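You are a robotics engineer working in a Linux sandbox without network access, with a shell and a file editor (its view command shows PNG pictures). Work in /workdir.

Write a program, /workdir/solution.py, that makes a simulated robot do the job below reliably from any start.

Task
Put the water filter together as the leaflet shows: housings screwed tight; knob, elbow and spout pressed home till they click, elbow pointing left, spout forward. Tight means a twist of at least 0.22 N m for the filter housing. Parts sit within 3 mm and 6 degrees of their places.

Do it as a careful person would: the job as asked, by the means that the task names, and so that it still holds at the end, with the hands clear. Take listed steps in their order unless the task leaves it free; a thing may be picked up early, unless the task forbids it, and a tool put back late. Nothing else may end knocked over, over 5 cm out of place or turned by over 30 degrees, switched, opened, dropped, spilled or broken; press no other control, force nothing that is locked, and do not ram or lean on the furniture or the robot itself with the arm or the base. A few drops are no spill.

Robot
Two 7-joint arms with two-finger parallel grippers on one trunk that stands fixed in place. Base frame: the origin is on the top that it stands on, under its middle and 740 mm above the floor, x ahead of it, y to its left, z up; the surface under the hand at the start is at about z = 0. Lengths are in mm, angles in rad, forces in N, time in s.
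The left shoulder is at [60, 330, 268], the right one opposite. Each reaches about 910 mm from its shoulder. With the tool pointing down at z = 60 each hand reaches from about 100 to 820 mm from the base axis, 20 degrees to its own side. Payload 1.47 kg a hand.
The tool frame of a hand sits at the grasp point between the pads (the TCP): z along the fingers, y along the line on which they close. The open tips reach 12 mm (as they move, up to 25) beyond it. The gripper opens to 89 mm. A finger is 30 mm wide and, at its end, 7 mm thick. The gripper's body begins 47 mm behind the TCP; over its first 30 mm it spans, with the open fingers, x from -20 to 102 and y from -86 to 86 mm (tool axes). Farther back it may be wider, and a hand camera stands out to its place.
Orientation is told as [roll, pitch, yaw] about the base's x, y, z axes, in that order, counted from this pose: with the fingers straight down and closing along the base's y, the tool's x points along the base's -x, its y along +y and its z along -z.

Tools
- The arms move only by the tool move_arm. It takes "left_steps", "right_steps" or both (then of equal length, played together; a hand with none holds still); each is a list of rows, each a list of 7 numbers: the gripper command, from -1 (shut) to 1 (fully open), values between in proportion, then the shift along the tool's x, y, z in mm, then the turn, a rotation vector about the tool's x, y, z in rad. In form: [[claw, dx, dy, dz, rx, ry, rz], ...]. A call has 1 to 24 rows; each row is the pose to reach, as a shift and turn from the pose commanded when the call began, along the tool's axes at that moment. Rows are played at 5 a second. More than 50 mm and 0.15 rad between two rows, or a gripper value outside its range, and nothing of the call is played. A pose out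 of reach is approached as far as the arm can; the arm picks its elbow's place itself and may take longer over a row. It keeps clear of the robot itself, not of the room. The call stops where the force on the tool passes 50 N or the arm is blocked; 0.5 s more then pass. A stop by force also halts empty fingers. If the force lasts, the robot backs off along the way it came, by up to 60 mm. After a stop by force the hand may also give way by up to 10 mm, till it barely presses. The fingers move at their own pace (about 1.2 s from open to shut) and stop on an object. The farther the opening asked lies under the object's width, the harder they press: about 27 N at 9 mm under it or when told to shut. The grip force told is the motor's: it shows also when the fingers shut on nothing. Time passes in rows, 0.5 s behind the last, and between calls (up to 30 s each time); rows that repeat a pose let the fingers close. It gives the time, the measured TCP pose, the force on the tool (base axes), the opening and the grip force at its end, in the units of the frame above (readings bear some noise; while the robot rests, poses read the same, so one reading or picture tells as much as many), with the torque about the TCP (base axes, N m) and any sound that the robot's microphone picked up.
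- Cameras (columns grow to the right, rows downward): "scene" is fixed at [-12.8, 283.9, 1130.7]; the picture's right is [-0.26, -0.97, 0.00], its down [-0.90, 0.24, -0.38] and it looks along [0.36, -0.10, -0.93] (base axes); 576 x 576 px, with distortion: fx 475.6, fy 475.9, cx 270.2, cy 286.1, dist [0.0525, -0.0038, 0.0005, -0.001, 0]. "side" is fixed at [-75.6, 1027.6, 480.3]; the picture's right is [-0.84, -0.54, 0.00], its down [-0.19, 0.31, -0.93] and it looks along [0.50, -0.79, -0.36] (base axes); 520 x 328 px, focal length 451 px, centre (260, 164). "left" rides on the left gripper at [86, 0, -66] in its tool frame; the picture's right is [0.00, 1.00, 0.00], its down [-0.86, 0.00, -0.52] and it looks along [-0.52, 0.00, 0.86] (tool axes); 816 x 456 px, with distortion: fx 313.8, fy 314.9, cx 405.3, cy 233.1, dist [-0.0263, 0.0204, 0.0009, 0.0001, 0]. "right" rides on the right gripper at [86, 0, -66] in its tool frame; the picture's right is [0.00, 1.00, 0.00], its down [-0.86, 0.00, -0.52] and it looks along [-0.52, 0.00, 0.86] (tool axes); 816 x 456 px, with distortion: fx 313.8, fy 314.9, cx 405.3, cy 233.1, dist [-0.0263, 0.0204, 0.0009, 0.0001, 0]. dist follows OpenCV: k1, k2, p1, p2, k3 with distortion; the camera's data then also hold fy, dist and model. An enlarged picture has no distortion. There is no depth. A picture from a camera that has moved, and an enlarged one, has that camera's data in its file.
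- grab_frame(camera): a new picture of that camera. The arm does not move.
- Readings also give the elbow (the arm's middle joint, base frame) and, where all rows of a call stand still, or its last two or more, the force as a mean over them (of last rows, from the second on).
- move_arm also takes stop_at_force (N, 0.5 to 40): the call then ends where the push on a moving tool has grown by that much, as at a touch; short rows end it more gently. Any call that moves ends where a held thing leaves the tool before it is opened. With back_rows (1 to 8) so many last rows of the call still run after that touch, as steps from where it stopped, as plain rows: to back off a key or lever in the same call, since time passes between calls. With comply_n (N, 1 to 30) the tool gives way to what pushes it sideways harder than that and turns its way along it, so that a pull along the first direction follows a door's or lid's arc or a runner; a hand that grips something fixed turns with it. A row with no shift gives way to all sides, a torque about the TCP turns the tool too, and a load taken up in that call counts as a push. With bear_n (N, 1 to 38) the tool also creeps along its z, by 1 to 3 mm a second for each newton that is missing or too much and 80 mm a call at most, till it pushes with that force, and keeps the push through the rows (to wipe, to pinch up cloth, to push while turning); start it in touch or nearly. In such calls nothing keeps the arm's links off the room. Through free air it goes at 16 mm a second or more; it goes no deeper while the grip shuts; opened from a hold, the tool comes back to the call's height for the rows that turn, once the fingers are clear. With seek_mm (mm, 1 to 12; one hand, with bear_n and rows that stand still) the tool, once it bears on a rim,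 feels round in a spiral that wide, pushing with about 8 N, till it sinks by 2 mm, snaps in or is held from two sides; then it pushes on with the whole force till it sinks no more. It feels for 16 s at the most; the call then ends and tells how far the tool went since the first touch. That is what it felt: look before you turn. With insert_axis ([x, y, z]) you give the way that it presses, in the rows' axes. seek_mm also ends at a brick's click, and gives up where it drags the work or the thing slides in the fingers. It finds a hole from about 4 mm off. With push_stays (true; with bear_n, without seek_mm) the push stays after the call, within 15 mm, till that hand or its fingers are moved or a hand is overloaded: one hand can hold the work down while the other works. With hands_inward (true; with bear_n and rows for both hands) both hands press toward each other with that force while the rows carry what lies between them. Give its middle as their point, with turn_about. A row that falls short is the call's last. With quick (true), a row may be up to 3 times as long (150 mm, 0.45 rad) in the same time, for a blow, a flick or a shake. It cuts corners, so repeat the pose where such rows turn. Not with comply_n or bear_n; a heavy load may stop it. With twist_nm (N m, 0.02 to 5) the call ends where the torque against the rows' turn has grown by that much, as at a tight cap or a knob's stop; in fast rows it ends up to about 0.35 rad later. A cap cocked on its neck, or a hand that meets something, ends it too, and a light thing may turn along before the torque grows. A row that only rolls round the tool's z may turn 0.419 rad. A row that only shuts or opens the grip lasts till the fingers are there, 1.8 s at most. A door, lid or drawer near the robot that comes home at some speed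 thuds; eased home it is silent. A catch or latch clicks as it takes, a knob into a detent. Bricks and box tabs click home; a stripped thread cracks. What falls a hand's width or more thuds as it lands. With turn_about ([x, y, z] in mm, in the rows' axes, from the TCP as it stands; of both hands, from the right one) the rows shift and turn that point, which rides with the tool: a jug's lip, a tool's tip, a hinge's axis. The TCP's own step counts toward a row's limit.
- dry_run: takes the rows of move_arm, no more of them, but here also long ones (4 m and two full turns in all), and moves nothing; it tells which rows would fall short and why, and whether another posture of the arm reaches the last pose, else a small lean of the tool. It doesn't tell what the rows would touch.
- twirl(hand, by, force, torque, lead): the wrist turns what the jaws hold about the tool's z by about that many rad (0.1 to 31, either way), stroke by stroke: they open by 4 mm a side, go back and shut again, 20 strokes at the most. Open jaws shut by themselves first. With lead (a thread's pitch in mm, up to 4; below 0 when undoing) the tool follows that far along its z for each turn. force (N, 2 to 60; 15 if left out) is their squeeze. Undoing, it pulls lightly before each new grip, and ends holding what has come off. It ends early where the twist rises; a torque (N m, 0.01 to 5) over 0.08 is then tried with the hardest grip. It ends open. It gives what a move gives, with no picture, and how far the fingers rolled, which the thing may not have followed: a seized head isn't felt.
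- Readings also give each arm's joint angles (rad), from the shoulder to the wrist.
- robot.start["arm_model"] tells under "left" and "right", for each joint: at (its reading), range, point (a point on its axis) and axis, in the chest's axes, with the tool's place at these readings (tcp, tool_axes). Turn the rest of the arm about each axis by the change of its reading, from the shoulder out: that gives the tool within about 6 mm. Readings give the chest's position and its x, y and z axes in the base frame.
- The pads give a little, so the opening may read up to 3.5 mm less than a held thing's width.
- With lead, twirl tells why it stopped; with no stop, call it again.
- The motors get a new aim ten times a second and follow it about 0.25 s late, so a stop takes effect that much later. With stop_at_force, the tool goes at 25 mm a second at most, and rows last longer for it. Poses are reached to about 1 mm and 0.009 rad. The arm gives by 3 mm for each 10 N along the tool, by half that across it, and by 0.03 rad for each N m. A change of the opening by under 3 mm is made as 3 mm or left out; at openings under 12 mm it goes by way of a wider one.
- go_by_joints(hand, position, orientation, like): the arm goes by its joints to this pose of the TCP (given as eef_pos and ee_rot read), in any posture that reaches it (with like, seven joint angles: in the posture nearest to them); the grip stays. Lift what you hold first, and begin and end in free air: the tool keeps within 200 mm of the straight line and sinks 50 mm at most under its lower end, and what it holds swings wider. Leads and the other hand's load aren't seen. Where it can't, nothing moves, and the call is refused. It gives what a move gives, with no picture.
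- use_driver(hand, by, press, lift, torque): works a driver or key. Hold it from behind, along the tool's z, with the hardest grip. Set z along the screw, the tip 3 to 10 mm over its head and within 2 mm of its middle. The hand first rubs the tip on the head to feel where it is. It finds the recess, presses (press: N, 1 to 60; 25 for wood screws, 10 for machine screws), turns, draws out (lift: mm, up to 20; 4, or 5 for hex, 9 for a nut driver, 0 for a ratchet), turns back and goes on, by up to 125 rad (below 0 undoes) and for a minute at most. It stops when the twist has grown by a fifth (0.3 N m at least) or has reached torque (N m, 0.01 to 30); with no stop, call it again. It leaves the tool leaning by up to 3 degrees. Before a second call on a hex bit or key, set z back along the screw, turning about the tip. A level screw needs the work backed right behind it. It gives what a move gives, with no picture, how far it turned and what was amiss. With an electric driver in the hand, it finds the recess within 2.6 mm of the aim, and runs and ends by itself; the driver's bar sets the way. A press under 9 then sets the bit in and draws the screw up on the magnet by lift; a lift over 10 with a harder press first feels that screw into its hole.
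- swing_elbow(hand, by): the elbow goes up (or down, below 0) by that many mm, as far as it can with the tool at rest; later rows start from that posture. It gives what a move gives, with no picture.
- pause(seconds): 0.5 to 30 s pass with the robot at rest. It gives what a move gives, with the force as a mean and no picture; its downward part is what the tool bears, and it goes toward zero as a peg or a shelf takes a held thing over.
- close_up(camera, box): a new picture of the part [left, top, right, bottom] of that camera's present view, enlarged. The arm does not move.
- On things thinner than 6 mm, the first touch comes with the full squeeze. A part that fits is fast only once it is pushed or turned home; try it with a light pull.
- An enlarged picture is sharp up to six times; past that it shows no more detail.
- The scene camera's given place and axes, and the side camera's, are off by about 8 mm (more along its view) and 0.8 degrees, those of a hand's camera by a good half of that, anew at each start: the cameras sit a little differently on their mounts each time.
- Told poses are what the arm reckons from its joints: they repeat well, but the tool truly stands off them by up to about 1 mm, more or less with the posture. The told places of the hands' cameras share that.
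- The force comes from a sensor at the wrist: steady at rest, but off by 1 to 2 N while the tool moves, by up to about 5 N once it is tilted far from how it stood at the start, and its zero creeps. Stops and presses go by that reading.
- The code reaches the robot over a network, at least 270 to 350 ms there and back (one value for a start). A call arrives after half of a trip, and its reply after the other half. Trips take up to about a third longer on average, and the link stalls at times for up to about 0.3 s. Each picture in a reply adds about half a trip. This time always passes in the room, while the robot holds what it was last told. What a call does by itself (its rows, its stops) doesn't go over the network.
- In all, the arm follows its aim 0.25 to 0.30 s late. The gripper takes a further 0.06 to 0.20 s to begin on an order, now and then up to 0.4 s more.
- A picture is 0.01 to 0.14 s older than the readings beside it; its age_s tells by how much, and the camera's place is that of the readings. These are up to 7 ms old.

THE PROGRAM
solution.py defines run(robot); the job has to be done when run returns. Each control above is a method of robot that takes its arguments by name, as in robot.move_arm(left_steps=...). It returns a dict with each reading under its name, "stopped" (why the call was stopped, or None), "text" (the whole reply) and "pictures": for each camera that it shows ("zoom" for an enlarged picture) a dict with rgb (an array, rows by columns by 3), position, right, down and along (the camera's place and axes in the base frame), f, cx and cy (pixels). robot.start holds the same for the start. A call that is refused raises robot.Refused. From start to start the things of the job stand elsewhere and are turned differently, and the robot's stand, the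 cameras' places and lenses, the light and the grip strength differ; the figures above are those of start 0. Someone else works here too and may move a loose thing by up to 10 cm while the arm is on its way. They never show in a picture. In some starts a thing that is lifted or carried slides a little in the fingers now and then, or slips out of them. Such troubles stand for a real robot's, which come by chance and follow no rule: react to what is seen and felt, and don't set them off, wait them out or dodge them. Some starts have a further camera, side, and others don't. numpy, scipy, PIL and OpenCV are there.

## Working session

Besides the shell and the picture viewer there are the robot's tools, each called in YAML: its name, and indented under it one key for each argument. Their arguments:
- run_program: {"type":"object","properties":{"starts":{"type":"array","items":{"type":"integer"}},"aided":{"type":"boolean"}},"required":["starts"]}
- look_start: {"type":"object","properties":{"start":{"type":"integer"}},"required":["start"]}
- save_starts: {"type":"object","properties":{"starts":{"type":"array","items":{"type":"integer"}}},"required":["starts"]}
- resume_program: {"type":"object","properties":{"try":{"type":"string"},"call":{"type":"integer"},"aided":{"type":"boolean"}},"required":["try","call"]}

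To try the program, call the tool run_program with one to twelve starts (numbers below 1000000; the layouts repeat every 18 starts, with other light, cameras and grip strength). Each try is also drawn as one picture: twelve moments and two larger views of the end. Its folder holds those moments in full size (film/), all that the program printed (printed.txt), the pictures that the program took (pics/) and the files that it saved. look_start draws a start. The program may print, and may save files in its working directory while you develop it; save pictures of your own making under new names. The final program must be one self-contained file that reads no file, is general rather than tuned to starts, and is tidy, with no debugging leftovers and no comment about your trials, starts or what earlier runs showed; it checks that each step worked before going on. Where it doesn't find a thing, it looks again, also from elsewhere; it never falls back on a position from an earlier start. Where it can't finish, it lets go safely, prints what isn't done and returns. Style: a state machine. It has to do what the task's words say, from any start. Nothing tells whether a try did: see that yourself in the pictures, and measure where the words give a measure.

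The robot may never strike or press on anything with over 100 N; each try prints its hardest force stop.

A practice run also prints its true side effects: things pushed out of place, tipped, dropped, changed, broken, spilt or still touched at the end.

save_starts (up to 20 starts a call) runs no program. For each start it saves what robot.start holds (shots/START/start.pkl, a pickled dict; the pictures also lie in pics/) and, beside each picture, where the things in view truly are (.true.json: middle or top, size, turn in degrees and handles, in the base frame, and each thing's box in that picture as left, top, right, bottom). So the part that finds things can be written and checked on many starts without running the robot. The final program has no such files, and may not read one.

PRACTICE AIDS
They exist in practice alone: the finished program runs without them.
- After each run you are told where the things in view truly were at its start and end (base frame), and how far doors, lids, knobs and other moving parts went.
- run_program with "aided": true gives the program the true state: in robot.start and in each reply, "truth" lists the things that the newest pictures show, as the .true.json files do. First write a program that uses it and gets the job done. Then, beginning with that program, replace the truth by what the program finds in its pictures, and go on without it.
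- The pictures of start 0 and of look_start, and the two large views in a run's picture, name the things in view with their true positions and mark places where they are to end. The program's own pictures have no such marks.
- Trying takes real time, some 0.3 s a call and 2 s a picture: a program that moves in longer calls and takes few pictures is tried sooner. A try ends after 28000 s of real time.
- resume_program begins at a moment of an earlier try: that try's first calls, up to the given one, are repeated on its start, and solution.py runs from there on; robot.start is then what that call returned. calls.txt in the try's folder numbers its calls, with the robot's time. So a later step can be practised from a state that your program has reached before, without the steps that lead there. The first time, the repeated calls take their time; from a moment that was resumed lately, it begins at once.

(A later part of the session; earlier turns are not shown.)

```bash
cd /workdir/dev; ls; wc -l p*.py dbg.py; cat b.sh; nproc; free -g
```

```text
b.sh
ck.sh
dbg.py
e1.py
e10.py
e2.py
e3.py
e4.py
e5.py
e6.py
e7.py
e8.py
e9.py
e_common.py
ed.py
fing.py
k.sh
kin.py
lg.sh
lib0.py
m9l.npy
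m9lt.npy
m9r.npy
m9rt.npy
mont.py
mounts.pkl
off.py
p1_geom.py
p2_outline.py
p3_view.py
p4_solids.py
p5_hand.py
p6_things.py
p7_room.py
p8_arm.py
p9_plan.py
pa_job.py
s1.py
sh.py
t1.py
t10.py
t11.py
t12.py
t13.py
t14.py
t15.py
t16.py
t17.py
t18.py
t19.py
t2.py
t3.py
t4.py
t5.py
t6.py
t7.py
t8.py
t9.py
tp.py
util.py
x1.py
x2.py
    70 p1_geom.py
   103 p2_outline.py
   269 p3_view.py
   108 p4_solids.py
    57 p5_hand.py
   138 p6_things.py
   179 p7_room.py
   222 p8_arm.py
   121 p9_plan.py
   704 pa_job.py
   142 dbg.py
  2113 total
#!/bin/bash
# build solution.py ; "b.sh final" leaves the debug wrapper out
cd /workdir/dev
if [ "$1" = final ]; then cat $(LC_ALL=C ls p[0-9a-z]_*.py) > ../solution.py; else cat $(LC_ALL=C ls p[0-9a-z]_*.py) dbg.py $@ > ../solution.py; fi
python3 -m py_compile ../solution.py && wc -l ../solution.py; rm -rf ../__pycache__
2
               total        used        free      shared  buff/cache   available
Mem:               3           0           3           0           0           3
Swap:              0           0           0
```

```bash
cd /workdir/dev; cat p1_geom.py p2_outline.py p3_view.py
```

```text
import collections
import contextlib
import copy
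import enum
import functools
import itertools
import re
from dataclasses import dataclass, field, replace

import cv2
import numpy as np
from scipy.spatial.transform import Rotation
from scipy.stats import qmc

# --------------------------------------------------------------------------------------
# Frames: 4 x 4 matrices, lengths in mm
# --------------------------------------------------------------------------------------

X, Y, Z = np.eye(3)


def frame(origin=(0, 0, 0), axes=np.eye(3)):
    pose = np.eye(4)
    pose[:3, :3], pose[:3, 3] = axes, origin
    return pose


def turn(axis, angle):
    return frame(axes=Rotation.from_rotvec(np.asarray(axis, float) * angle).as_matrix())


def inverse(pose):
    return frame(-pose[:3, :3].T @ pose[:3, 3], pose[:3, :3].T)


def apply(pose, points):
    return np.asarray(points, float) @ pose[:3, :3].T + pose[:3, 3]


def raised(pose, height):
    return frame(Z * height) @ pose


def backed(tool, way):
    return tool @ frame(-way * Z)


def levelled(pose):
    return frame(pose[:3, 3] * (1, 1, 0)) @ turn(Z, np.arctan2(pose[1, 0], pose[0, 0]))


def all_round(count):
    return np.arange(count) * 2 * np.pi / count


def unit(vectors):
    return vectors / (np.linalg.norm(vectors, axis=-1, keepdims=True) + 1e-12)


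def rotvec(pose):
    return Rotation.from_matrix(pose[:3, :3]).as_rotvec()


def distance(one, other):
    return float(np.linalg.norm(one[:3, 3] - other[:3, 3]))


def box_corners(low, high):
    return np.array(list(itertools.product(*zip(low, high))), float)


# --------------------------------------------------------------------------------------
# Outlines. A feature maps the eye's place to edge points, their tangents and the
# directions in which its colour ends; a shape is a list of (colour, feature).
# --------------------------------------------------------------------------------------


def round_about(radius):
    angles = np.linspace(0, 2 * np.pi, int(np.clip(2 * radius, 20, 44)), endpoint=False)
    outward = np.c_[np.cos(angles), np.sin(angles), 0 * angles]
    return outward, np.cross(Z, outward)


def circle(centre, radius, facing=1):
    """A round edge on a face that looks up (facing 1) or down (facing -1)."""
    outward, tangent = round_about(radius)

    def feature(eye):
        count = len(outward) if (eye[2] - centre[2]) * facing > 0 else 0
        return centre + radius * outward[:count], tangent[:count], outward[:count]
    return feature


def rims(radius, low, high, side=1, faces=(-1, 1)):
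    """The stretches of a cylinder's two rims that bound it (side 1) or its bore (side -1).

    faces names the ends that are bare: -1 the lower one, 1 the upper one.
    """
    outward, tangent = round_about(radius)

    def feature(eye):
        found = []
        for height, facing in ((low, -1), (high, 1)):
            points = radius * outward + height * Z
            wall_seen = side * np.sum(outward * (eye - points), 1) > 0
            bounds = wall_seen != (facing in faces and (eye[2] - height) * facing > 0)
            found.append((points[bounds], tangent[bounds], side * outward[bounds] + facing * Z))
        return tuple(np.concatenate(column) for column in zip(*found))
    return feature


def tube(path, radius):
    """Both flanks of a round rod along the path."""
    path = np.asarray(path, float)
    tangent = unit(np.gradient(path, axis=0))

    def feature(eye):
        sight = eye - path
        sight -= tangent * np.sum(sight * tangent, 1, keepdims=True)
        lean = np.minimum(radius / np.linalg.norm(sight, axis=1, keepdims=True), 1)
        across = np.cross(tangent, unit(sight)) * np.sqrt(1 - lean ** 2)
        outward = np.concatenate([lean * unit(sight) + across, lean * unit(sight) - across])
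        return np.tile(path, (2, 1)) + radius * outward, np.tile(tangent, (2, 1)), outward
    return feature


def spaced(start, end, step=3.0):
    count = max(2, int(np.linalg.norm(np.subtract(end, start)) / step) + 1)
    return np.linspace(start, end, count)


def flanks(radius, low, high):
    return tube(spaced(low * Z, high * Z, max(2.0, (high - low) / 14)), radius)


def line(start, end, outward, step=3.0, seen_from=0):
    """A straight edge, if need be only as seen from outside (seen_from 1) or from inside (-1)."""
    points = spaced(start, end, step)
    tangent, outward = (np.tile(unit(np.array(v, float)), (len(points), 1))
                        for v in (points[1] - points[0], outward))

    def feature(eye):
        count = 0 if seen_from * (eye - points[0]) @ outward[0] < 0 else len(points)
        return points[:count], tangent[:count], outward[:count]
    return feature


def oblong(centre, half_x, half_y, corner, **manner):
    """The four sides of a level rectangle, without its corners."""
    sides = []
    for outward, along, reach, length in ((X, Y, half_x, half_y), (Y, X, half_y, half_x)):
        for sign in (1, -1):
            middle, half = centre + sign * reach * outward, (length - corner) * along
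            sides.append(line(middle - half, middle + half, sign * outward, **manner))
    return sides


def placed(pose, feature):
    back = inverse(pose)

    def moved(eye):
        points, tangent, outward = feature(apply(back, eye))
        return apply(pose, points), tangent @ pose[:3, :3].T, outward @ pose[:3, :3].T
    return moved


def drum(colour, radius, low, high, faces=(-1, 1)):
    return [(colour, rims(radius, low, high, faces=faces)), (colour, flanks(radius, low + 1, high - 1))]


def moved_shape(pose, shape):
    return [(colour, placed(pose, feature)) for colour, feature in shape]


# --------------------------------------------------------------------------------------
# Pictures, and fitting a shape's pose to them
# --------------------------------------------------------------------------------------

# Colour: (how much of it a pixel has, the step in that measure that makes a clear edge)
COLOURS = {
    "blue": (lambda r, g, b: (b - r) / (r + g + b), 0.10),
    "red": (lambda r, g, b: (r - g) / (r + g + b), 0.12),
    "yellow": (lambda r, g, b: (np.minimum(r, g) - b) / (r + g + b), 0.09),
    "green": (lambda r, g, b: (g - np.maximum(r, b)) / (r + g + b), 0.06),
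    "dark": (lambda r, g, b: -np.log(r + g + b), 0.25),
    "plain": (lambda r, g, b: -(np.abs(g - r) + np.abs(g - b)) / (r + g + b), 0.05),
    "any": (lambda r, g, b: np.log(np.dstack([r, g, b])), 0.10),
}


class View:
    """One picture with its camera's pose and the solids that cover parts of it."""

    STEPS = 400     # in a clear edge

    def __init__(self, picture, pose, covers=()):
        self.rgb = picture["rgb"]
        self.place(pose)
        self.focal = np.array([picture["f"], picture.get("fy", picture["f"])])
        self.centre = np.array([picture["cx"], picture["cy"]])
        self.lens = np.array(picture.get("dist", np.zeros(5)), float)
        self.size = np.array(self.rgb.shape[1::-1])
        self.covers = list(covers)
        self._channels = {}

    def place(self, pose):
        self.pose, self.eye = pose, pose[:3, 3]

    def behind(self, solids):
        """The same view, with what these solids hide left out."""
        view = copy.copy(self)
        view.covers = [*self.covers, Solids(solids)]
        return view

    def channel(self, colour):
        """How much of the colour each pixel has, in small whole steps."""
        if colour not in self._channels:
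            measure, clear_edge = COLOURS[colour]
            smooth = cv2.GaussianBlur(self.rgb.astype(np.float32), (0, 0), 0.9) + 10
            self._channels[colour] = (measure(*cv2.split(smooth)) * (self.STEPS / clear_edge)).astype(np.int16)
        return self._channels[colour]

    def project(self, points):
        local = (points - self.eye) @ self.pose[:3, :3]
        depth = np.maximum(local[..., 2], 1e-3)
        x, y = np.clip(local[..., 0] / depth, -3, 3), np.clip(local[..., 1] / depth, -3, 3)
        k1, k2, p1, p2, _ = self.lens
        r2 = x * x + y * y
        gain = 1 + r2 * (k1 + r2 * k2)
        bent = np.stack([x * gain + 2 * p1 * x * y + p2 * (r2 + 2 * x * x),
                         y * gain + 2 * p2 * x * y + p1 * (r2 + 2 * y * y)], -1)
        return bent * self.focal + self.centre

    def shows(self, points, border=3):
        pixels = self.project(points)
        shown = np.all((pixels > border) & (pixels < self.size - 1 - border), -1)
        shown &= (points - self.eye) @ self.pose[:3, 2] > 20
        for cover in self.covers:
            shown[shown] = ~cover.hides(self.eye, points[shown])
        return shown

    def sample(self, colour, pixels):
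        """How much of the colour there is at the pixels, in units of a clear edge."""
        pixels = pixels.astype(np.float32)
        return cv2.remap(self.channel(colour), pixels[..., 0], pixels[..., 1], cv2.INTER_LINEAR,
                         borderMode=cv2.BORDER_REPLICATE) / np.float32(self.STEPS)

    def contrast(self, colour, inside, outside):
        step = self.sample(colour, inside) - self.sample(colour, outside)
        return np.abs(step).max(-1) if colour == "any" else step


class Edges:
    """The edge points of one colour that a view should show of a shape at a pose."""

    def __init__(self, view, colour, points, tangent, outward, pivot, axes):
        self.view, self.colour = view, colour
        self.pixels = view.project(points)
        along = unit(view.project(points + 0.1 * tangent) - self.pixels)
        normal = np.c_[along[:, 1], -along[:, 0]]
        across = unit(np.cross(tangent, view.eye - points))
        across *= np.sign(np.sum(across * outward, 1, keepdims=True))
        scale = np.sum(normal * (view.project(points + 0.1 * across) - self.pixels), 1) / 0.1
        self.along, self.normal = along, normal * np.sign(scale)[:, None]
        self.scale = np.abs(scale) + 1e-6
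        moves = [np.broadcast_to(axis, points.shape) for axis in axes.T]
        moves += [np.cross(axis, points - pivot) for axis in axes.T]
        self.flow = np.stack([view.project(points + 1e-3 * move) - self.pixels
                              for move in moves], -1) / 1e-3

    def votes(self, steps, slack):
        """For each trial step of the pose, how many points lie on their edge within slack mm."""
        pixels = self.pixels + np.einsum("pij,sj->spi", self.flow, steps)
        gap = self.normal * np.maximum(slack * self.scale, 1.3)[:, None]
        return np.clip(self.view.contrast(self.colour, pixels - gap, pixels + gap), 0, 1).sum(1)

    def nearest(self, reach):
        """Each point's way in pixels to the best edge within reach mm, and that edge's contrast."""
        span = np.maximum(reach * self.scale, 2.0)[:, None]
        grid = np.linspace(-1, 1, 25)
        pixels = self.pixels[:, None] + self.normal[:, None] * (span * grid)[..., None]
        gap = (self.normal * np.maximum(span / 10, 1.2))[:, None]
        contrast = sum(self.view.contrast(self.colour, pixels + aside - gap, pixels + aside + gap)
                       for aside in self.along[:, None] * np.array([-1.5, 0, 1.5])[:, None, None, None]) / 3
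        before, here, after = contrast[:, :-2], contrast[:, 1:-1], contrast[:, 2:]
        merit = np.sqrt(np.clip(here, 0, 4)) * (1 - 0.6 * grid[1:-1] ** 2)
        merit[(here < before) | (here < after)] = 0
        rows, best = np.arange(len(here)), merit.argmax(1)
        before, here, after = before[rows, best], here[rows, best], after[rows, best]
        between = np.clip((after - before) / (2 * (2 * here - before - after) + 1e-9), -0.5, 0.5)
        offset = (grid[best + 1] + between * (grid[1] - grid[0])) * span[:, 0]
        return offset, np.where(merit[rows, best] > 0, here, 0)


def edges_of(shape, pose, views, axes):
    found = []
    for view in views:
        eye, by_colour = apply(inverse(pose), view.eye), {}
        for colour, feature in shape:
            by_colour.setdefault(colour, []).append(feature(eye))
        for colour, pieces in by_colour.items():
            points, tangent, outward = (np.concatenate(column) @ pose[:3, :3].T
                                        for column in zip(*pieces))
            points += pose[:3, 3]
            shown = view.shows(points)
            if shown.any():
                found.append(Edges(view, colour, points[shown], tangent[shown], outward[shown],
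                                   pose[:3, 3], axes))
    return found


@dataclass
class Fit:
    pose: np.ndarray
    support: float = 0.0        # the share of the expected edge points that were found
    count: int = 0              # how many were found

    @property
    def merit(self):
        """The support, discounted where little of the shape was in view."""
        return self.support * self.count / (self.count + 15)


def likeness(shape, pose, views, slack):
    """A quick measure, from 0 to 1, of how well the views show a shape within slack mm of a pose."""
    edges = edges_of(shape, pose, views, np.eye(3))
    return sum(e.votes(np.zeros((1, 6)), slack)[0] for e in edges) / (15 + sum(len(e.pixels) for e in edges))


TRIAL_STEPS = np.r_[np.zeros((1, 6)), 2 * qmc.Sobol(6, seed=1).random(1024) - 1]


def fit(shape, start, spread, views, axes=np.eye(3), grain=0.3):
    """Fit a pose that may lie off start by spread (three shifts, three turns, along axes).

    grain is how closely, in mm, the views can be expected to agree with the shape.
    """
    spread, total = np.maximum(spread, 1e-5), np.zeros(6)

    def pose():
        axes_now = Rotation.from_rotvec(axes @ total[3:]).as_matrix() @ start[:3, :3]
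        return frame(start[:3, 3] + axes @ total[:3], axes_now)

    span = spread.astype(float)
    for _ in range(4):
        edges = edges_of(shape, pose(), views, axes)
        if not edges:
            return Fit(start)
        sweep = np.concatenate([np.abs(np.einsum("pi,pij->pj", e.normal, e.flow)) / e.scale[:, None]
                                for e in edges]).mean(0) * span
        slack = max(0.25 * np.linalg.norm(sweep), grain)
        steps = TRIAL_STEPS * span
        votes = sum(e.votes(steps, slack) for e in edges)
        total += steps[np.argmax(votes * (1 - 0.03 * np.sum(((total + steps) / spread) ** 2, 1)))]
        span *= 0.45
        if slack <= 1.5 * grain:
            break

    for reach in np.maximum(np.array([2.5, 1.6, 1.0, 0.0, 0.0]) * slack, 3 * grain):
        edges = edges_of(shape, pose(), views, axes)
        if not edges:
            return Fit(start)
        offset, contrast = (np.concatenate(column) for column in zip(*(e.nearest(reach) for e in edges)))
        slope = np.concatenate([np.einsum("pi,pij->pj", e.normal, e.flow) for e in edges])
        noise = np.maximum(np.concatenate([e.scale for e in edges]) * reach / 3, 0.7)
        step = np.zeros(6)
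        for _ in range(4):
            miss = (offset - slope @ step) / noise
            weight = np.clip(2 * contrast - 0.5, 0, 1) / (noise * (1 + miss ** 2)) ** 2
            stiffness = slope.T @ (weight[:, None] * slope) / 4 + np.diag(4 / spread ** 2)
            step = np.linalg.solve(stiffness, slope.T @ (weight * offset) / 4 - 4 * total / spread ** 2)
        total += step
    found = (np.abs(miss) < 1.5) & (contrast > 0.5)
    return Fit(pose(), found.mean(), int(found.sum()))


class Plan:
    """The table as seen from above, pieced together from several views."""

    CELL = 3.0

    def __init__(self, views, low, high):
        self.views, self.layers, self.sights = views, {}, {}
        ticks = [np.arange(start, end, 3 * self.CELL) for start, end in zip(low, high)]
        self.coarse = np.stack(np.meshgrid(*ticks, indexing="ij"), -1)
        self.grid = self.refined(self.coarse)

    @staticmethod
    def refined(values):
        return cv2.resize(values.astype(np.float32), None, fx=3, fy=3)

    def sight(self, view, height):
        """The coarse cells' pixels in a view, and the weight that the view has for them."""
        if (view, height) not in self.sights:
            points = np.dstack([self.coarse, np.full(self.coarse.shape[:2], height)])
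            weight = view.shows(points.reshape(-1, 3)).reshape(points.shape[:2]) * unit(view.eye - points)[..., 2] ** 4
            self.sights[view, height] = view.project(points), weight
        return self.sights[view, height]

    def layer(self, colour, height):
        """How much of the colour there is at this height, in units of a clear edge; nan where unseen."""
        if (colour, height) not in self.layers:
            total = weights = 0
            for view in self.views:
                pixels, weight = map(self.refined, self.sight(view, height))
                total += np.atleast_3d(view.sample(colour, pixels))[..., 0] * weight
                weights += weight
            self.layers[colour, height] = total / np.where(weights > 0.01, weights, np.nan)
        return self.layers[colour, height]

    def extent(self, colour):
        """The corners of the box round the wide stretches that have this colour."""
        amount = self.layer(colour, 0)
        mask = cv2.medianBlur((amount > 0.6 * np.nanpercentile(amount, 90)).astype(np.uint8), 5)
        rows, columns = (np.flatnonzero(mask.sum(axis) * self.CELL > 100) for axis in (1, 0))
        return self.grid[rows[0], columns[0]], self.grid[rows[-1], columns[-1]]

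    def matches(self, shape, rest, yaws):
        """Poses, each the rest turned by a yaw and shifted, where the shape's outline shows; the best first."""
        outline = []
        for colour, feature in shape:
            outline += [((colour, 10 * round(point[2] / 10)), point[:2], unit(way[:2]))
                        for point, tangent, way in zip(*placed(rest, feature)(5000 * Z + 1))
                        if np.hypot(*way[:2]) > 0.5 and abs(tangent[2]) < 0.9]
        outline = outline[::1 + len(outline) // 110]
        margin = int(max(np.hypot(*point) for _, point, _ in outline) / self.CELL) + 3
        layers = {key: np.pad(self.layer(*key), margin, mode="edge") for key in {key for key, _, _ in outline}}
        rows, columns = self.grid.shape[:2]
        best, best_yaw = np.zeros((2, rows, columns), np.float32)
        for yaw in yaws:
            score = np.zeros_like(best)
            for key, point, (x, y) in outline:
                cross = (point + 3.5 * np.array([(-x, -y), (x, y), (-y, x), (y, -x)])) @ turn(Z, yaw)[:2, :2].T
                inside, outside, before, after = (layers[key][i:i + rows, j:j + columns]
                                                  for i, j in margin + np.rint(cross / self.CELL).astype(int))
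                step = np.abs(inside - outside) if key[0] == "any" else inside - outside
                score += np.minimum(np.fmax(step - np.abs(before - after), 0), 1)
            best_yaw[score > best] = yaw
            best = np.maximum(best, score)
        peaks = np.argwhere((best == cv2.dilate(best, np.ones((9, 9)))) & (best > 0))
        for i, j in peaks[np.argsort(-best[tuple(peaks.T)])]:
            yield frame((*self.grid[i, j], 0)) @ turn(Z, best_yaw[i, j]) @ rest
```

```bash
cd /workdir/dev; cat p4_solids.py p5_hand.py p6_things.py
```

```text
# --------------------------------------------------------------------------------------
# Solids: boxes and cylinders that take up room and hide what lies behind them
# --------------------------------------------------------------------------------------


@dataclass
class Solid:
    pose: np.ndarray
    half: np.ndarray
    is_round: bool = False
    is_floor: bool = False      # a well-known surface that the fingers may come close to


def block(low, high, **manner):
    return Solid(frame(np.add(low, high) / 2), np.abs(np.subtract(high, low)) / 2, **manner)


def rod(radius, start, end):
    along = np.subtract(end, start)
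    axes = Rotation.align_vectors([along], [Z])[0].as_matrix()
    half = np.array([radius, radius, np.linalg.norm(along) / 2])
    return Solid(frame(np.add(start, end) / 2, axes), half, is_round=True)


def post(radius, low, high, x=0.0, y=0.0):
    return block((x - radius, y - radius, low), (x + radius, y + radius, high), is_round=True)


def moved(pose, solids):
    return [replace(solid, pose=pose @ solid.pose) for solid in solids]


def off_axis(solids, pose):
    """The solids that don't stand right under or over a pose."""
    return [solid for solid in solids if np.linalg.norm((solid.pose - pose)[:2, 3]) > 3]


def skin(solids, step=12.0):
    """Points all over the solids' surfaces."""
    found = []
    for solid in solids:
        ticks = [np.linspace(-1, 1, int(np.ceil(2 * half / step)) + 1) for half in solid.half]
        grid = np.stack(np.meshgrid(*ticks), -1).reshape(-1, 3)
        grid = grid[np.abs(grid).max(1) == 1]
        if solid.is_round:
            grid[:, :2] = unit(grid[:, :2]) * np.abs(grid[:, :2]).max(1, keepdims=True)
        found.append(apply(solid.pose, grid * solid.half))
    return np.concatenate(found)


class Solids:
    FLOOR_GAIN = 8.0            # a gap to a floor counts this many times

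    def __init__(self, solids):
        self.back = np.array([inverse(solid.pose) for solid in solids])
        self.middle = np.array([solid.pose[:3, 3] for solid in solids])
        self.half = np.array([solid.half for solid in solids])[:, None]
        self.size = np.linalg.norm(self.half[:, 0], axis=1)
        self.is_round = np.array([solid.is_round for solid in solids])[:, None]
        self.gain = np.array([self.FLOOR_GAIN if solid.is_floor else 1.0 for solid in solids])[:, None]

    def _local(self, points, which=slice(None)):
        back = self.back[which]
        return np.atleast_2d(points) @ back[:, :3, :3].transpose(0, 2, 1) + back[:, None, :3, 3]

    def _gaps(self, points, which=slice(None)):
        local = np.abs(self._local(points, which))
        radial = np.hypot(local[..., :1], local[..., 1:2])
        across = np.where(self.is_round[which, None], radial * (1, 0), local[..., :2])
        out = np.concatenate([across, local[..., 2:]], -1) - self.half[which]
        return np.linalg.norm(np.maximum(out, 0), axis=-1) + np.minimum(out.max(-1), 0)

    def gap(self, points, radii=0.0, enough=40.0):
        """The least distance from balls round the points to any solid, up to enough."""
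        middle = points.mean(0)
        size = np.max(np.linalg.norm(points - middle, axis=1) + radii)
        near = self._gaps(middle)[:, 0] < size + enough
        return float(np.min((self._gaps(points, near) - radii) * self.gain[near], initial=enough))

    def hides(self, eye, points):
        """Which of the points have a solid between them and the eye."""
        rays = points + 2.5 * unit(eye - points) - eye
        to_middle = self.middle - eye
        reach = np.sqrt(np.maximum(np.sum(to_middle ** 2, 1) - self.size ** 2, 0))
        ray_index, index = np.nonzero((unit(rays) @ to_middle.T > reach) | (reach == 0))
        start, half = self._local(eye)[index, 0].T, self.half[index, 0].T
        ray = np.einsum("nij,nj->in", self.back[index, :3, :3], rays[ray_index]) + 1e-9
        one, other = (-half - start) / ray, (half - start) / ray
        enter, leave = np.minimum(one, other).max(0), np.maximum(one, other).min(0)
        a, b = ray[0] ** 2 + ray[1] ** 2, ray[0] * start[0] + ray[1] * start[1]
        root = np.sqrt(np.maximum(b * b - a * (start[0] ** 2 + start[1] ** 2 - half[0] ** 2), 0))
        enter = np.where(self.is_round[index, 0], np.maximum(enter, (-b - root) / a), enter)
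        leave = np.where(self.is_round[index, 0], np.minimum(leave, (-b + root) / a), leave)
        return np.bincount(ray_index[np.maximum(enter, 0) < np.minimum(leave, 1)], minlength=len(points)) > 0


def self_hidden(shape, solids):
    """The shape without the edges that its own solids hide."""
    cover = Solids([replace(solid, half=solid.half - 0.7) for solid in solids])

    def merged(features, eye):
        columns = [np.concatenate(column) for column in zip(*(feature(eye) for feature in features))]
        seen = ~cover.hides(eye, columns[0])
        return [column[seen] for column in columns]

    return [(colour, functools.partial(merged, [feature for its, feature in shape if its == colour]))
            for colour in dict(shape)]

# --------------------------------------------------------------------------------------
# The hand, in the tool's frame
# --------------------------------------------------------------------------------------

FULL_OPENING = 89.0
DOWN = frame(axes=np.diag([-1.0, 1.0, -1.0]))
CAMERA_MOUNT = frame((86.5, 0, -66.8), Rotation.from_matrix(
    [[0, -0.8562, -0.5167], [1, 0, 0], [0, -0.5167, 0.8562]]).as_matrix())
CAMERA_SLANT = np.arcsin(0.5167)


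def tip_reach(opening):
    """How far the fingertips stand beyond the TCP: the fingers swing on links of 55 mm."""
    return np.sqrt(55 ** 2 - (opening / 2 - 8.9) ** 2) - 30


def finger_solids(opening):
    inner, tip = opening / 2, tip_reach(opening)
    steps = ((0, 7, tip - 12, tip), (0, 14, tip - 38, tip - 12), (3, 25, tip - 50, tip - 38),
             (3, 33, tip - 62, tip - 50), (3, max(42, 53 - inner), -100, tip - 62))
    return [block((-16, side * (inner + near), back), (16, side * (inner + far), front))
            for side in (1, -1) for near, far, back, front in steps]


HAND_BODY = [
    block((-23, -52, -77), (23, 52, -47)), block((-38, -52, -150), (38, 52, -77)),
    post(42, -260, -150), block((-58, -16, -120), (-34, 16, -82)), block((-12, -56, -174), (12, -38, -153)),
    block((73, -13, -99), (110, 13, -67)), rod(13, (36, 0, -122), (82, 0, -90)),
]


@functools.lru_cache(None)
def hand_skin(opening):
    return np.r_[skin(finger_solids(opening), 11), skin(HAND_BODY, 22)]


def finger_outline(opening):
    """The edges of the wide open fingers against the room, as the hand's camera sees them."""
    tip = tip_reach(opening)
    edges = (((-14.85, 0, -35), (-14.85, 0, -10), -X), ((-9, 0, -1.25), (8, 0, -1.25), Z),
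             ((16, 6.8, -19), (16, 6.8, -8), Y), ((8, 13.7, -37), (8, 13.7, -18), Y),
             ((14, 2.6, -0.5), (14, 5.6, -0.5), Z))
    shift = np.array([0, opening / 2, tip])
    return [("dark", line((start + shift) * mirror, (end + shift) * mirror, outward * mirror, step=0.6))
            for mirror in ((1, 1, 1), (1, -1, 1)) for start, end, outward in edges]


def fit_mount(views, opening):
    """Where the camera really sits on the hand, from how it sees the open fingers."""
    for view in views:
        view.place(CAMERA_MOUNT)
        view.covers.clear()
    outline = moved_shape(inverse(CAMERA_MOUNT), finger_outline(opening))
    found = fit(outline, CAMERA_MOUNT, [10, 10, 10, 0.02, 0.02, 0.02], views, grain=0.08)
    return replace(found, pose=CAMERA_MOUNT @ inverse(found.pose) @ CAMERA_MOUNT)


# --------------------------------------------------------------------------------------
# The things of the job. A part's frame has z up as it sits on the base, and x the way it points.
# --------------------------------------------------------------------------------------


@dataclass(eq=False)
class Kind:
    name: str
    edges: list
    solids: list
    rests: list = field(default_factory=lambda: [frame()])      # how it can lie on a level floor
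    yaws: np.ndarray = field(default_factory=lambda: all_round(36))     # the turns under which it is looked for
    marks: tuple = ()       # what is to be in view when it takes a part
    is_round: bool = False
    hides_itself: bool = False

    def shape(self):
        return self_hidden(self.edges, self.solids) if self.hides_itself else self.edges

    def skin(self):
        return skin(self.solids, 8)

    def middle(self):
        return (self.skin.min(0) + self.skin.max(0)) / 2


@dataclass(eq=False)
class Thing:
    kind: Kind
    pose: np.ndarray
    is_sure: bool = True        # whether it is well known where and how it lies

    @property
    def solids(self):
        return moved(self.pose, self.kind.solids)

    @property
    def skin(self):
        return apply(self.pose, self.kind.skin)

    @property
    def middle(self):
        return apply(self.pose, self.kind.middle)


def on_side(radius, length):
    return frame((-length / 2, 0, radius)) @ turn(Y, np.pi / 2)


def on_head(length):
    return frame(length * Z) @ turn(Y, np.pi)


def cartridge(name, colour):
    if colour == "dark":
        shape = drum(colour, 18.75, 0.5, 85.5)
    else:
        shape = drum(colour, 18.9, 0.5, 10, faces=(-1,)) + drum(colour, 18.9, 76, 85.7, faces=(1,))
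        shape += [("any", flanks(18.75, 12, 74))]
    shape += [("dark", circle(86 * Z, 6.3)), ("dark", circle(0 * Z, 6.3, -1))]
    return Kind(name, shape, [post(19, 0, 86)], [frame(), on_side(19, 86)], is_round=True)


def flat_rests(radius, middle):
    return [frame(radius * Z) @ turn(X, side * np.pi / 2) @ frame(-np.array(middle)) for side in (1, -1)]


PORTS = {"sediment": (-85, 14), "carbon": (0, 14), "mineral": (85, 14)}
PORT_COLOURS = {"sediment": "yellow", "carbon": "dark", "mineral": "green"}
INLET, OUTLET, STEM = (-147, 14), (147, 14), (42.5, -47)

KNOB = Kind("knob", drum("blue", 12.5, 0, 15.5) + [("any", circle(0 * Z, 3.7, -1))], [post(12.5, 0, 18)],
            [frame(), on_side(12.5, 18), on_head(18)], is_round=True)
SEAL = Kind("seal", [("red", rims(29, 0.25, 2.75)), ("red", rims(23.5, 0, 3.75, side=-1))],
            [post(29, 0, 5)], [frame(4 * Z)], is_round=True)
CARTRIDGES = {name: cartridge(f"{name} cartridge", colour) for name, colour in PORT_COLOURS.items()}
HOUSING = Kind("housing",
               drum("blue", 28.2, 0.5, 14, faces=(-1,)) + drum("blue", 28.2, 99.5, 103, faces=(1,))
               + [("any", flanks(27.8, 22, 95))],
               [post(28, 0, 105)], [frame(), on_side(28, 105), on_head(105)], is_round=True)

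PLUG = [("any", flanks(5, -12, -2))]
ELBOW = Kind("elbow",
             PLUG + [("any", flanks(9, 1, 10)), ("any", rims(9, 0, 27.25)), ("any", circle(30 * Z, 7)),
                     ("any", tube(spaced((11, 0, 20), (21, 0, 20), 1.5), 8))]
             + moved_shape(frame(20 * Z) @ turn(Y, np.pi / 2), drum("blue", 7, 22.5, 26, faces=(1,))),
             [post(5, -14, 0), post(9, 0, 30), rod(8.5, (0, 0, 20), (26, 0, 20))],
             flat_rests(9, (0, 0, 15)), hides_itself=True)

BEND = np.linspace(np.pi, 0, 25)
SPOUT_PIPE = np.r_[spaced(38 * Z, 111 * Z, 4), np.c_[30 + 30 * np.cos(BEND), 0 * BEND, 115 + 30 * np.sin(BEND)],
                   spaced((60, 0, 111), (60, 0, 102), 4)]
SPOUT = Kind("spout",
             PLUG + [("any", flanks(9, 1, 27)), ("any", rims(9, 0, 28, faces=(-1,))), ("any", tube(SPOUT_PIPE, 5))],
             [post(5, -14, 0), post(9, 0, 35), post(5, 35, 116), post(5, 100, 116, x=60)]
             + [rod(5, start, end) for start, end in zip(SPOUT_PIPE[19:43:6], SPOUT_PIPE[25:44:6])],
             flat_rests(7, (20, 0, 80)), hides_itself=True)

PLATE = block((-165, -63, 0), (165, 63, 32), is_floor=True)
BASE = Kind(
    "base",
    [("plain", side) for side in oblong(31 * Z, 164.2, 62.2, 6, step=8, seen_from=-1)]
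    + [(PORT_COLOURS[name], side) for name, (x, _) in PORTS.items()
       for side in oblong(np.array([x, -25.3, 32]), 24.6, 5.2, 2, step=2)]
    + [edge for port in PORTS.values() for edge in moved_shape(
        frame((*port, 0)), [("any", circle(46 * Z, 21.1)), ("any", flanks(6, 48, 59))])]
    + [edge for socket in (INLET, OUTLET) for edge in moved_shape(
        frame((*socket, 0)), [("any", rims(11, 32, 47.6)), ("any", circle(47.6 * Z, 5.15))])]
    + moved_shape(frame((*STEM, 0)), [("any", rims(8, 32, 35))]),
    [PLATE, post(8, 32, 46, *STEM), post(11, 32, 48, *INLET), post(11, 32, 48, *OUTLET)]
    + [replace(post(22.5, 32, 46, *port), is_floor=True) for port in PORTS.values()]
    + [post(6, 46, 62, *port) for port in PORTS.values()],
    yaws=all_round(120), marks=tuple(itertools.product(np.linspace(-160, 160, 9), (-60, -25, 60), [33])),
    hides_itself=True)

TRAY = Kind(
    "tray",
    [("plain", side) for side in oblong(0 * Z, 159, 119, 25, step=8, seen_from=1)
     + oblong(12 * Z, 160, 120, 25, step=8, seen_from=-1)],
    [block((-160, -120, 0), (160, 120, 4), is_floor=True)]
    + [block(np.multiply(low, (sign, sign, 1)), np.multiply(high, (sign, sign, 1))) for sign in (1, -1)
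       for low, high in (((156, -120, 0), (160, 120, 12)), ((-160, 116, 0), (160, 120, 12)))],
    yaws=all_round(60) / 2)
HOLDER = Kind("holder", drum("any", 12, -16, 0, faces=(1,)) + [("any", circle(0 * Z, 5.5))], [post(12, -16, 0)])
HOLDERS = {ELBOW: frame((0, -42, 20)) @ turn(Z, -np.pi / 2), SPOUT: frame((100, -44, 20)) @ turn(Z, -np.pi / 2)}

LEAFLET = Kind(
    "leaflet",
    [("plain", line(-200 * Y, 200 * Y, -X, step=10))]
    + [("plain", line((5, side * 210, 10), (46, side * 210, 90), side * Y, step=6)) for side in (1, -1)],
    [*moved(turn(Y, -1.1), [block((0, -212, -60), (300, 212, 3))]), block((60, -212, 0), (160, 212, 110))],
    yaws=np.linspace(-0.5, 0.5, 21))
WALL = Kind("wall", [], [block((-5, -2000, -100), (500, 2000, 1500))])
FLOOR = Kind("floor", [], [])
```

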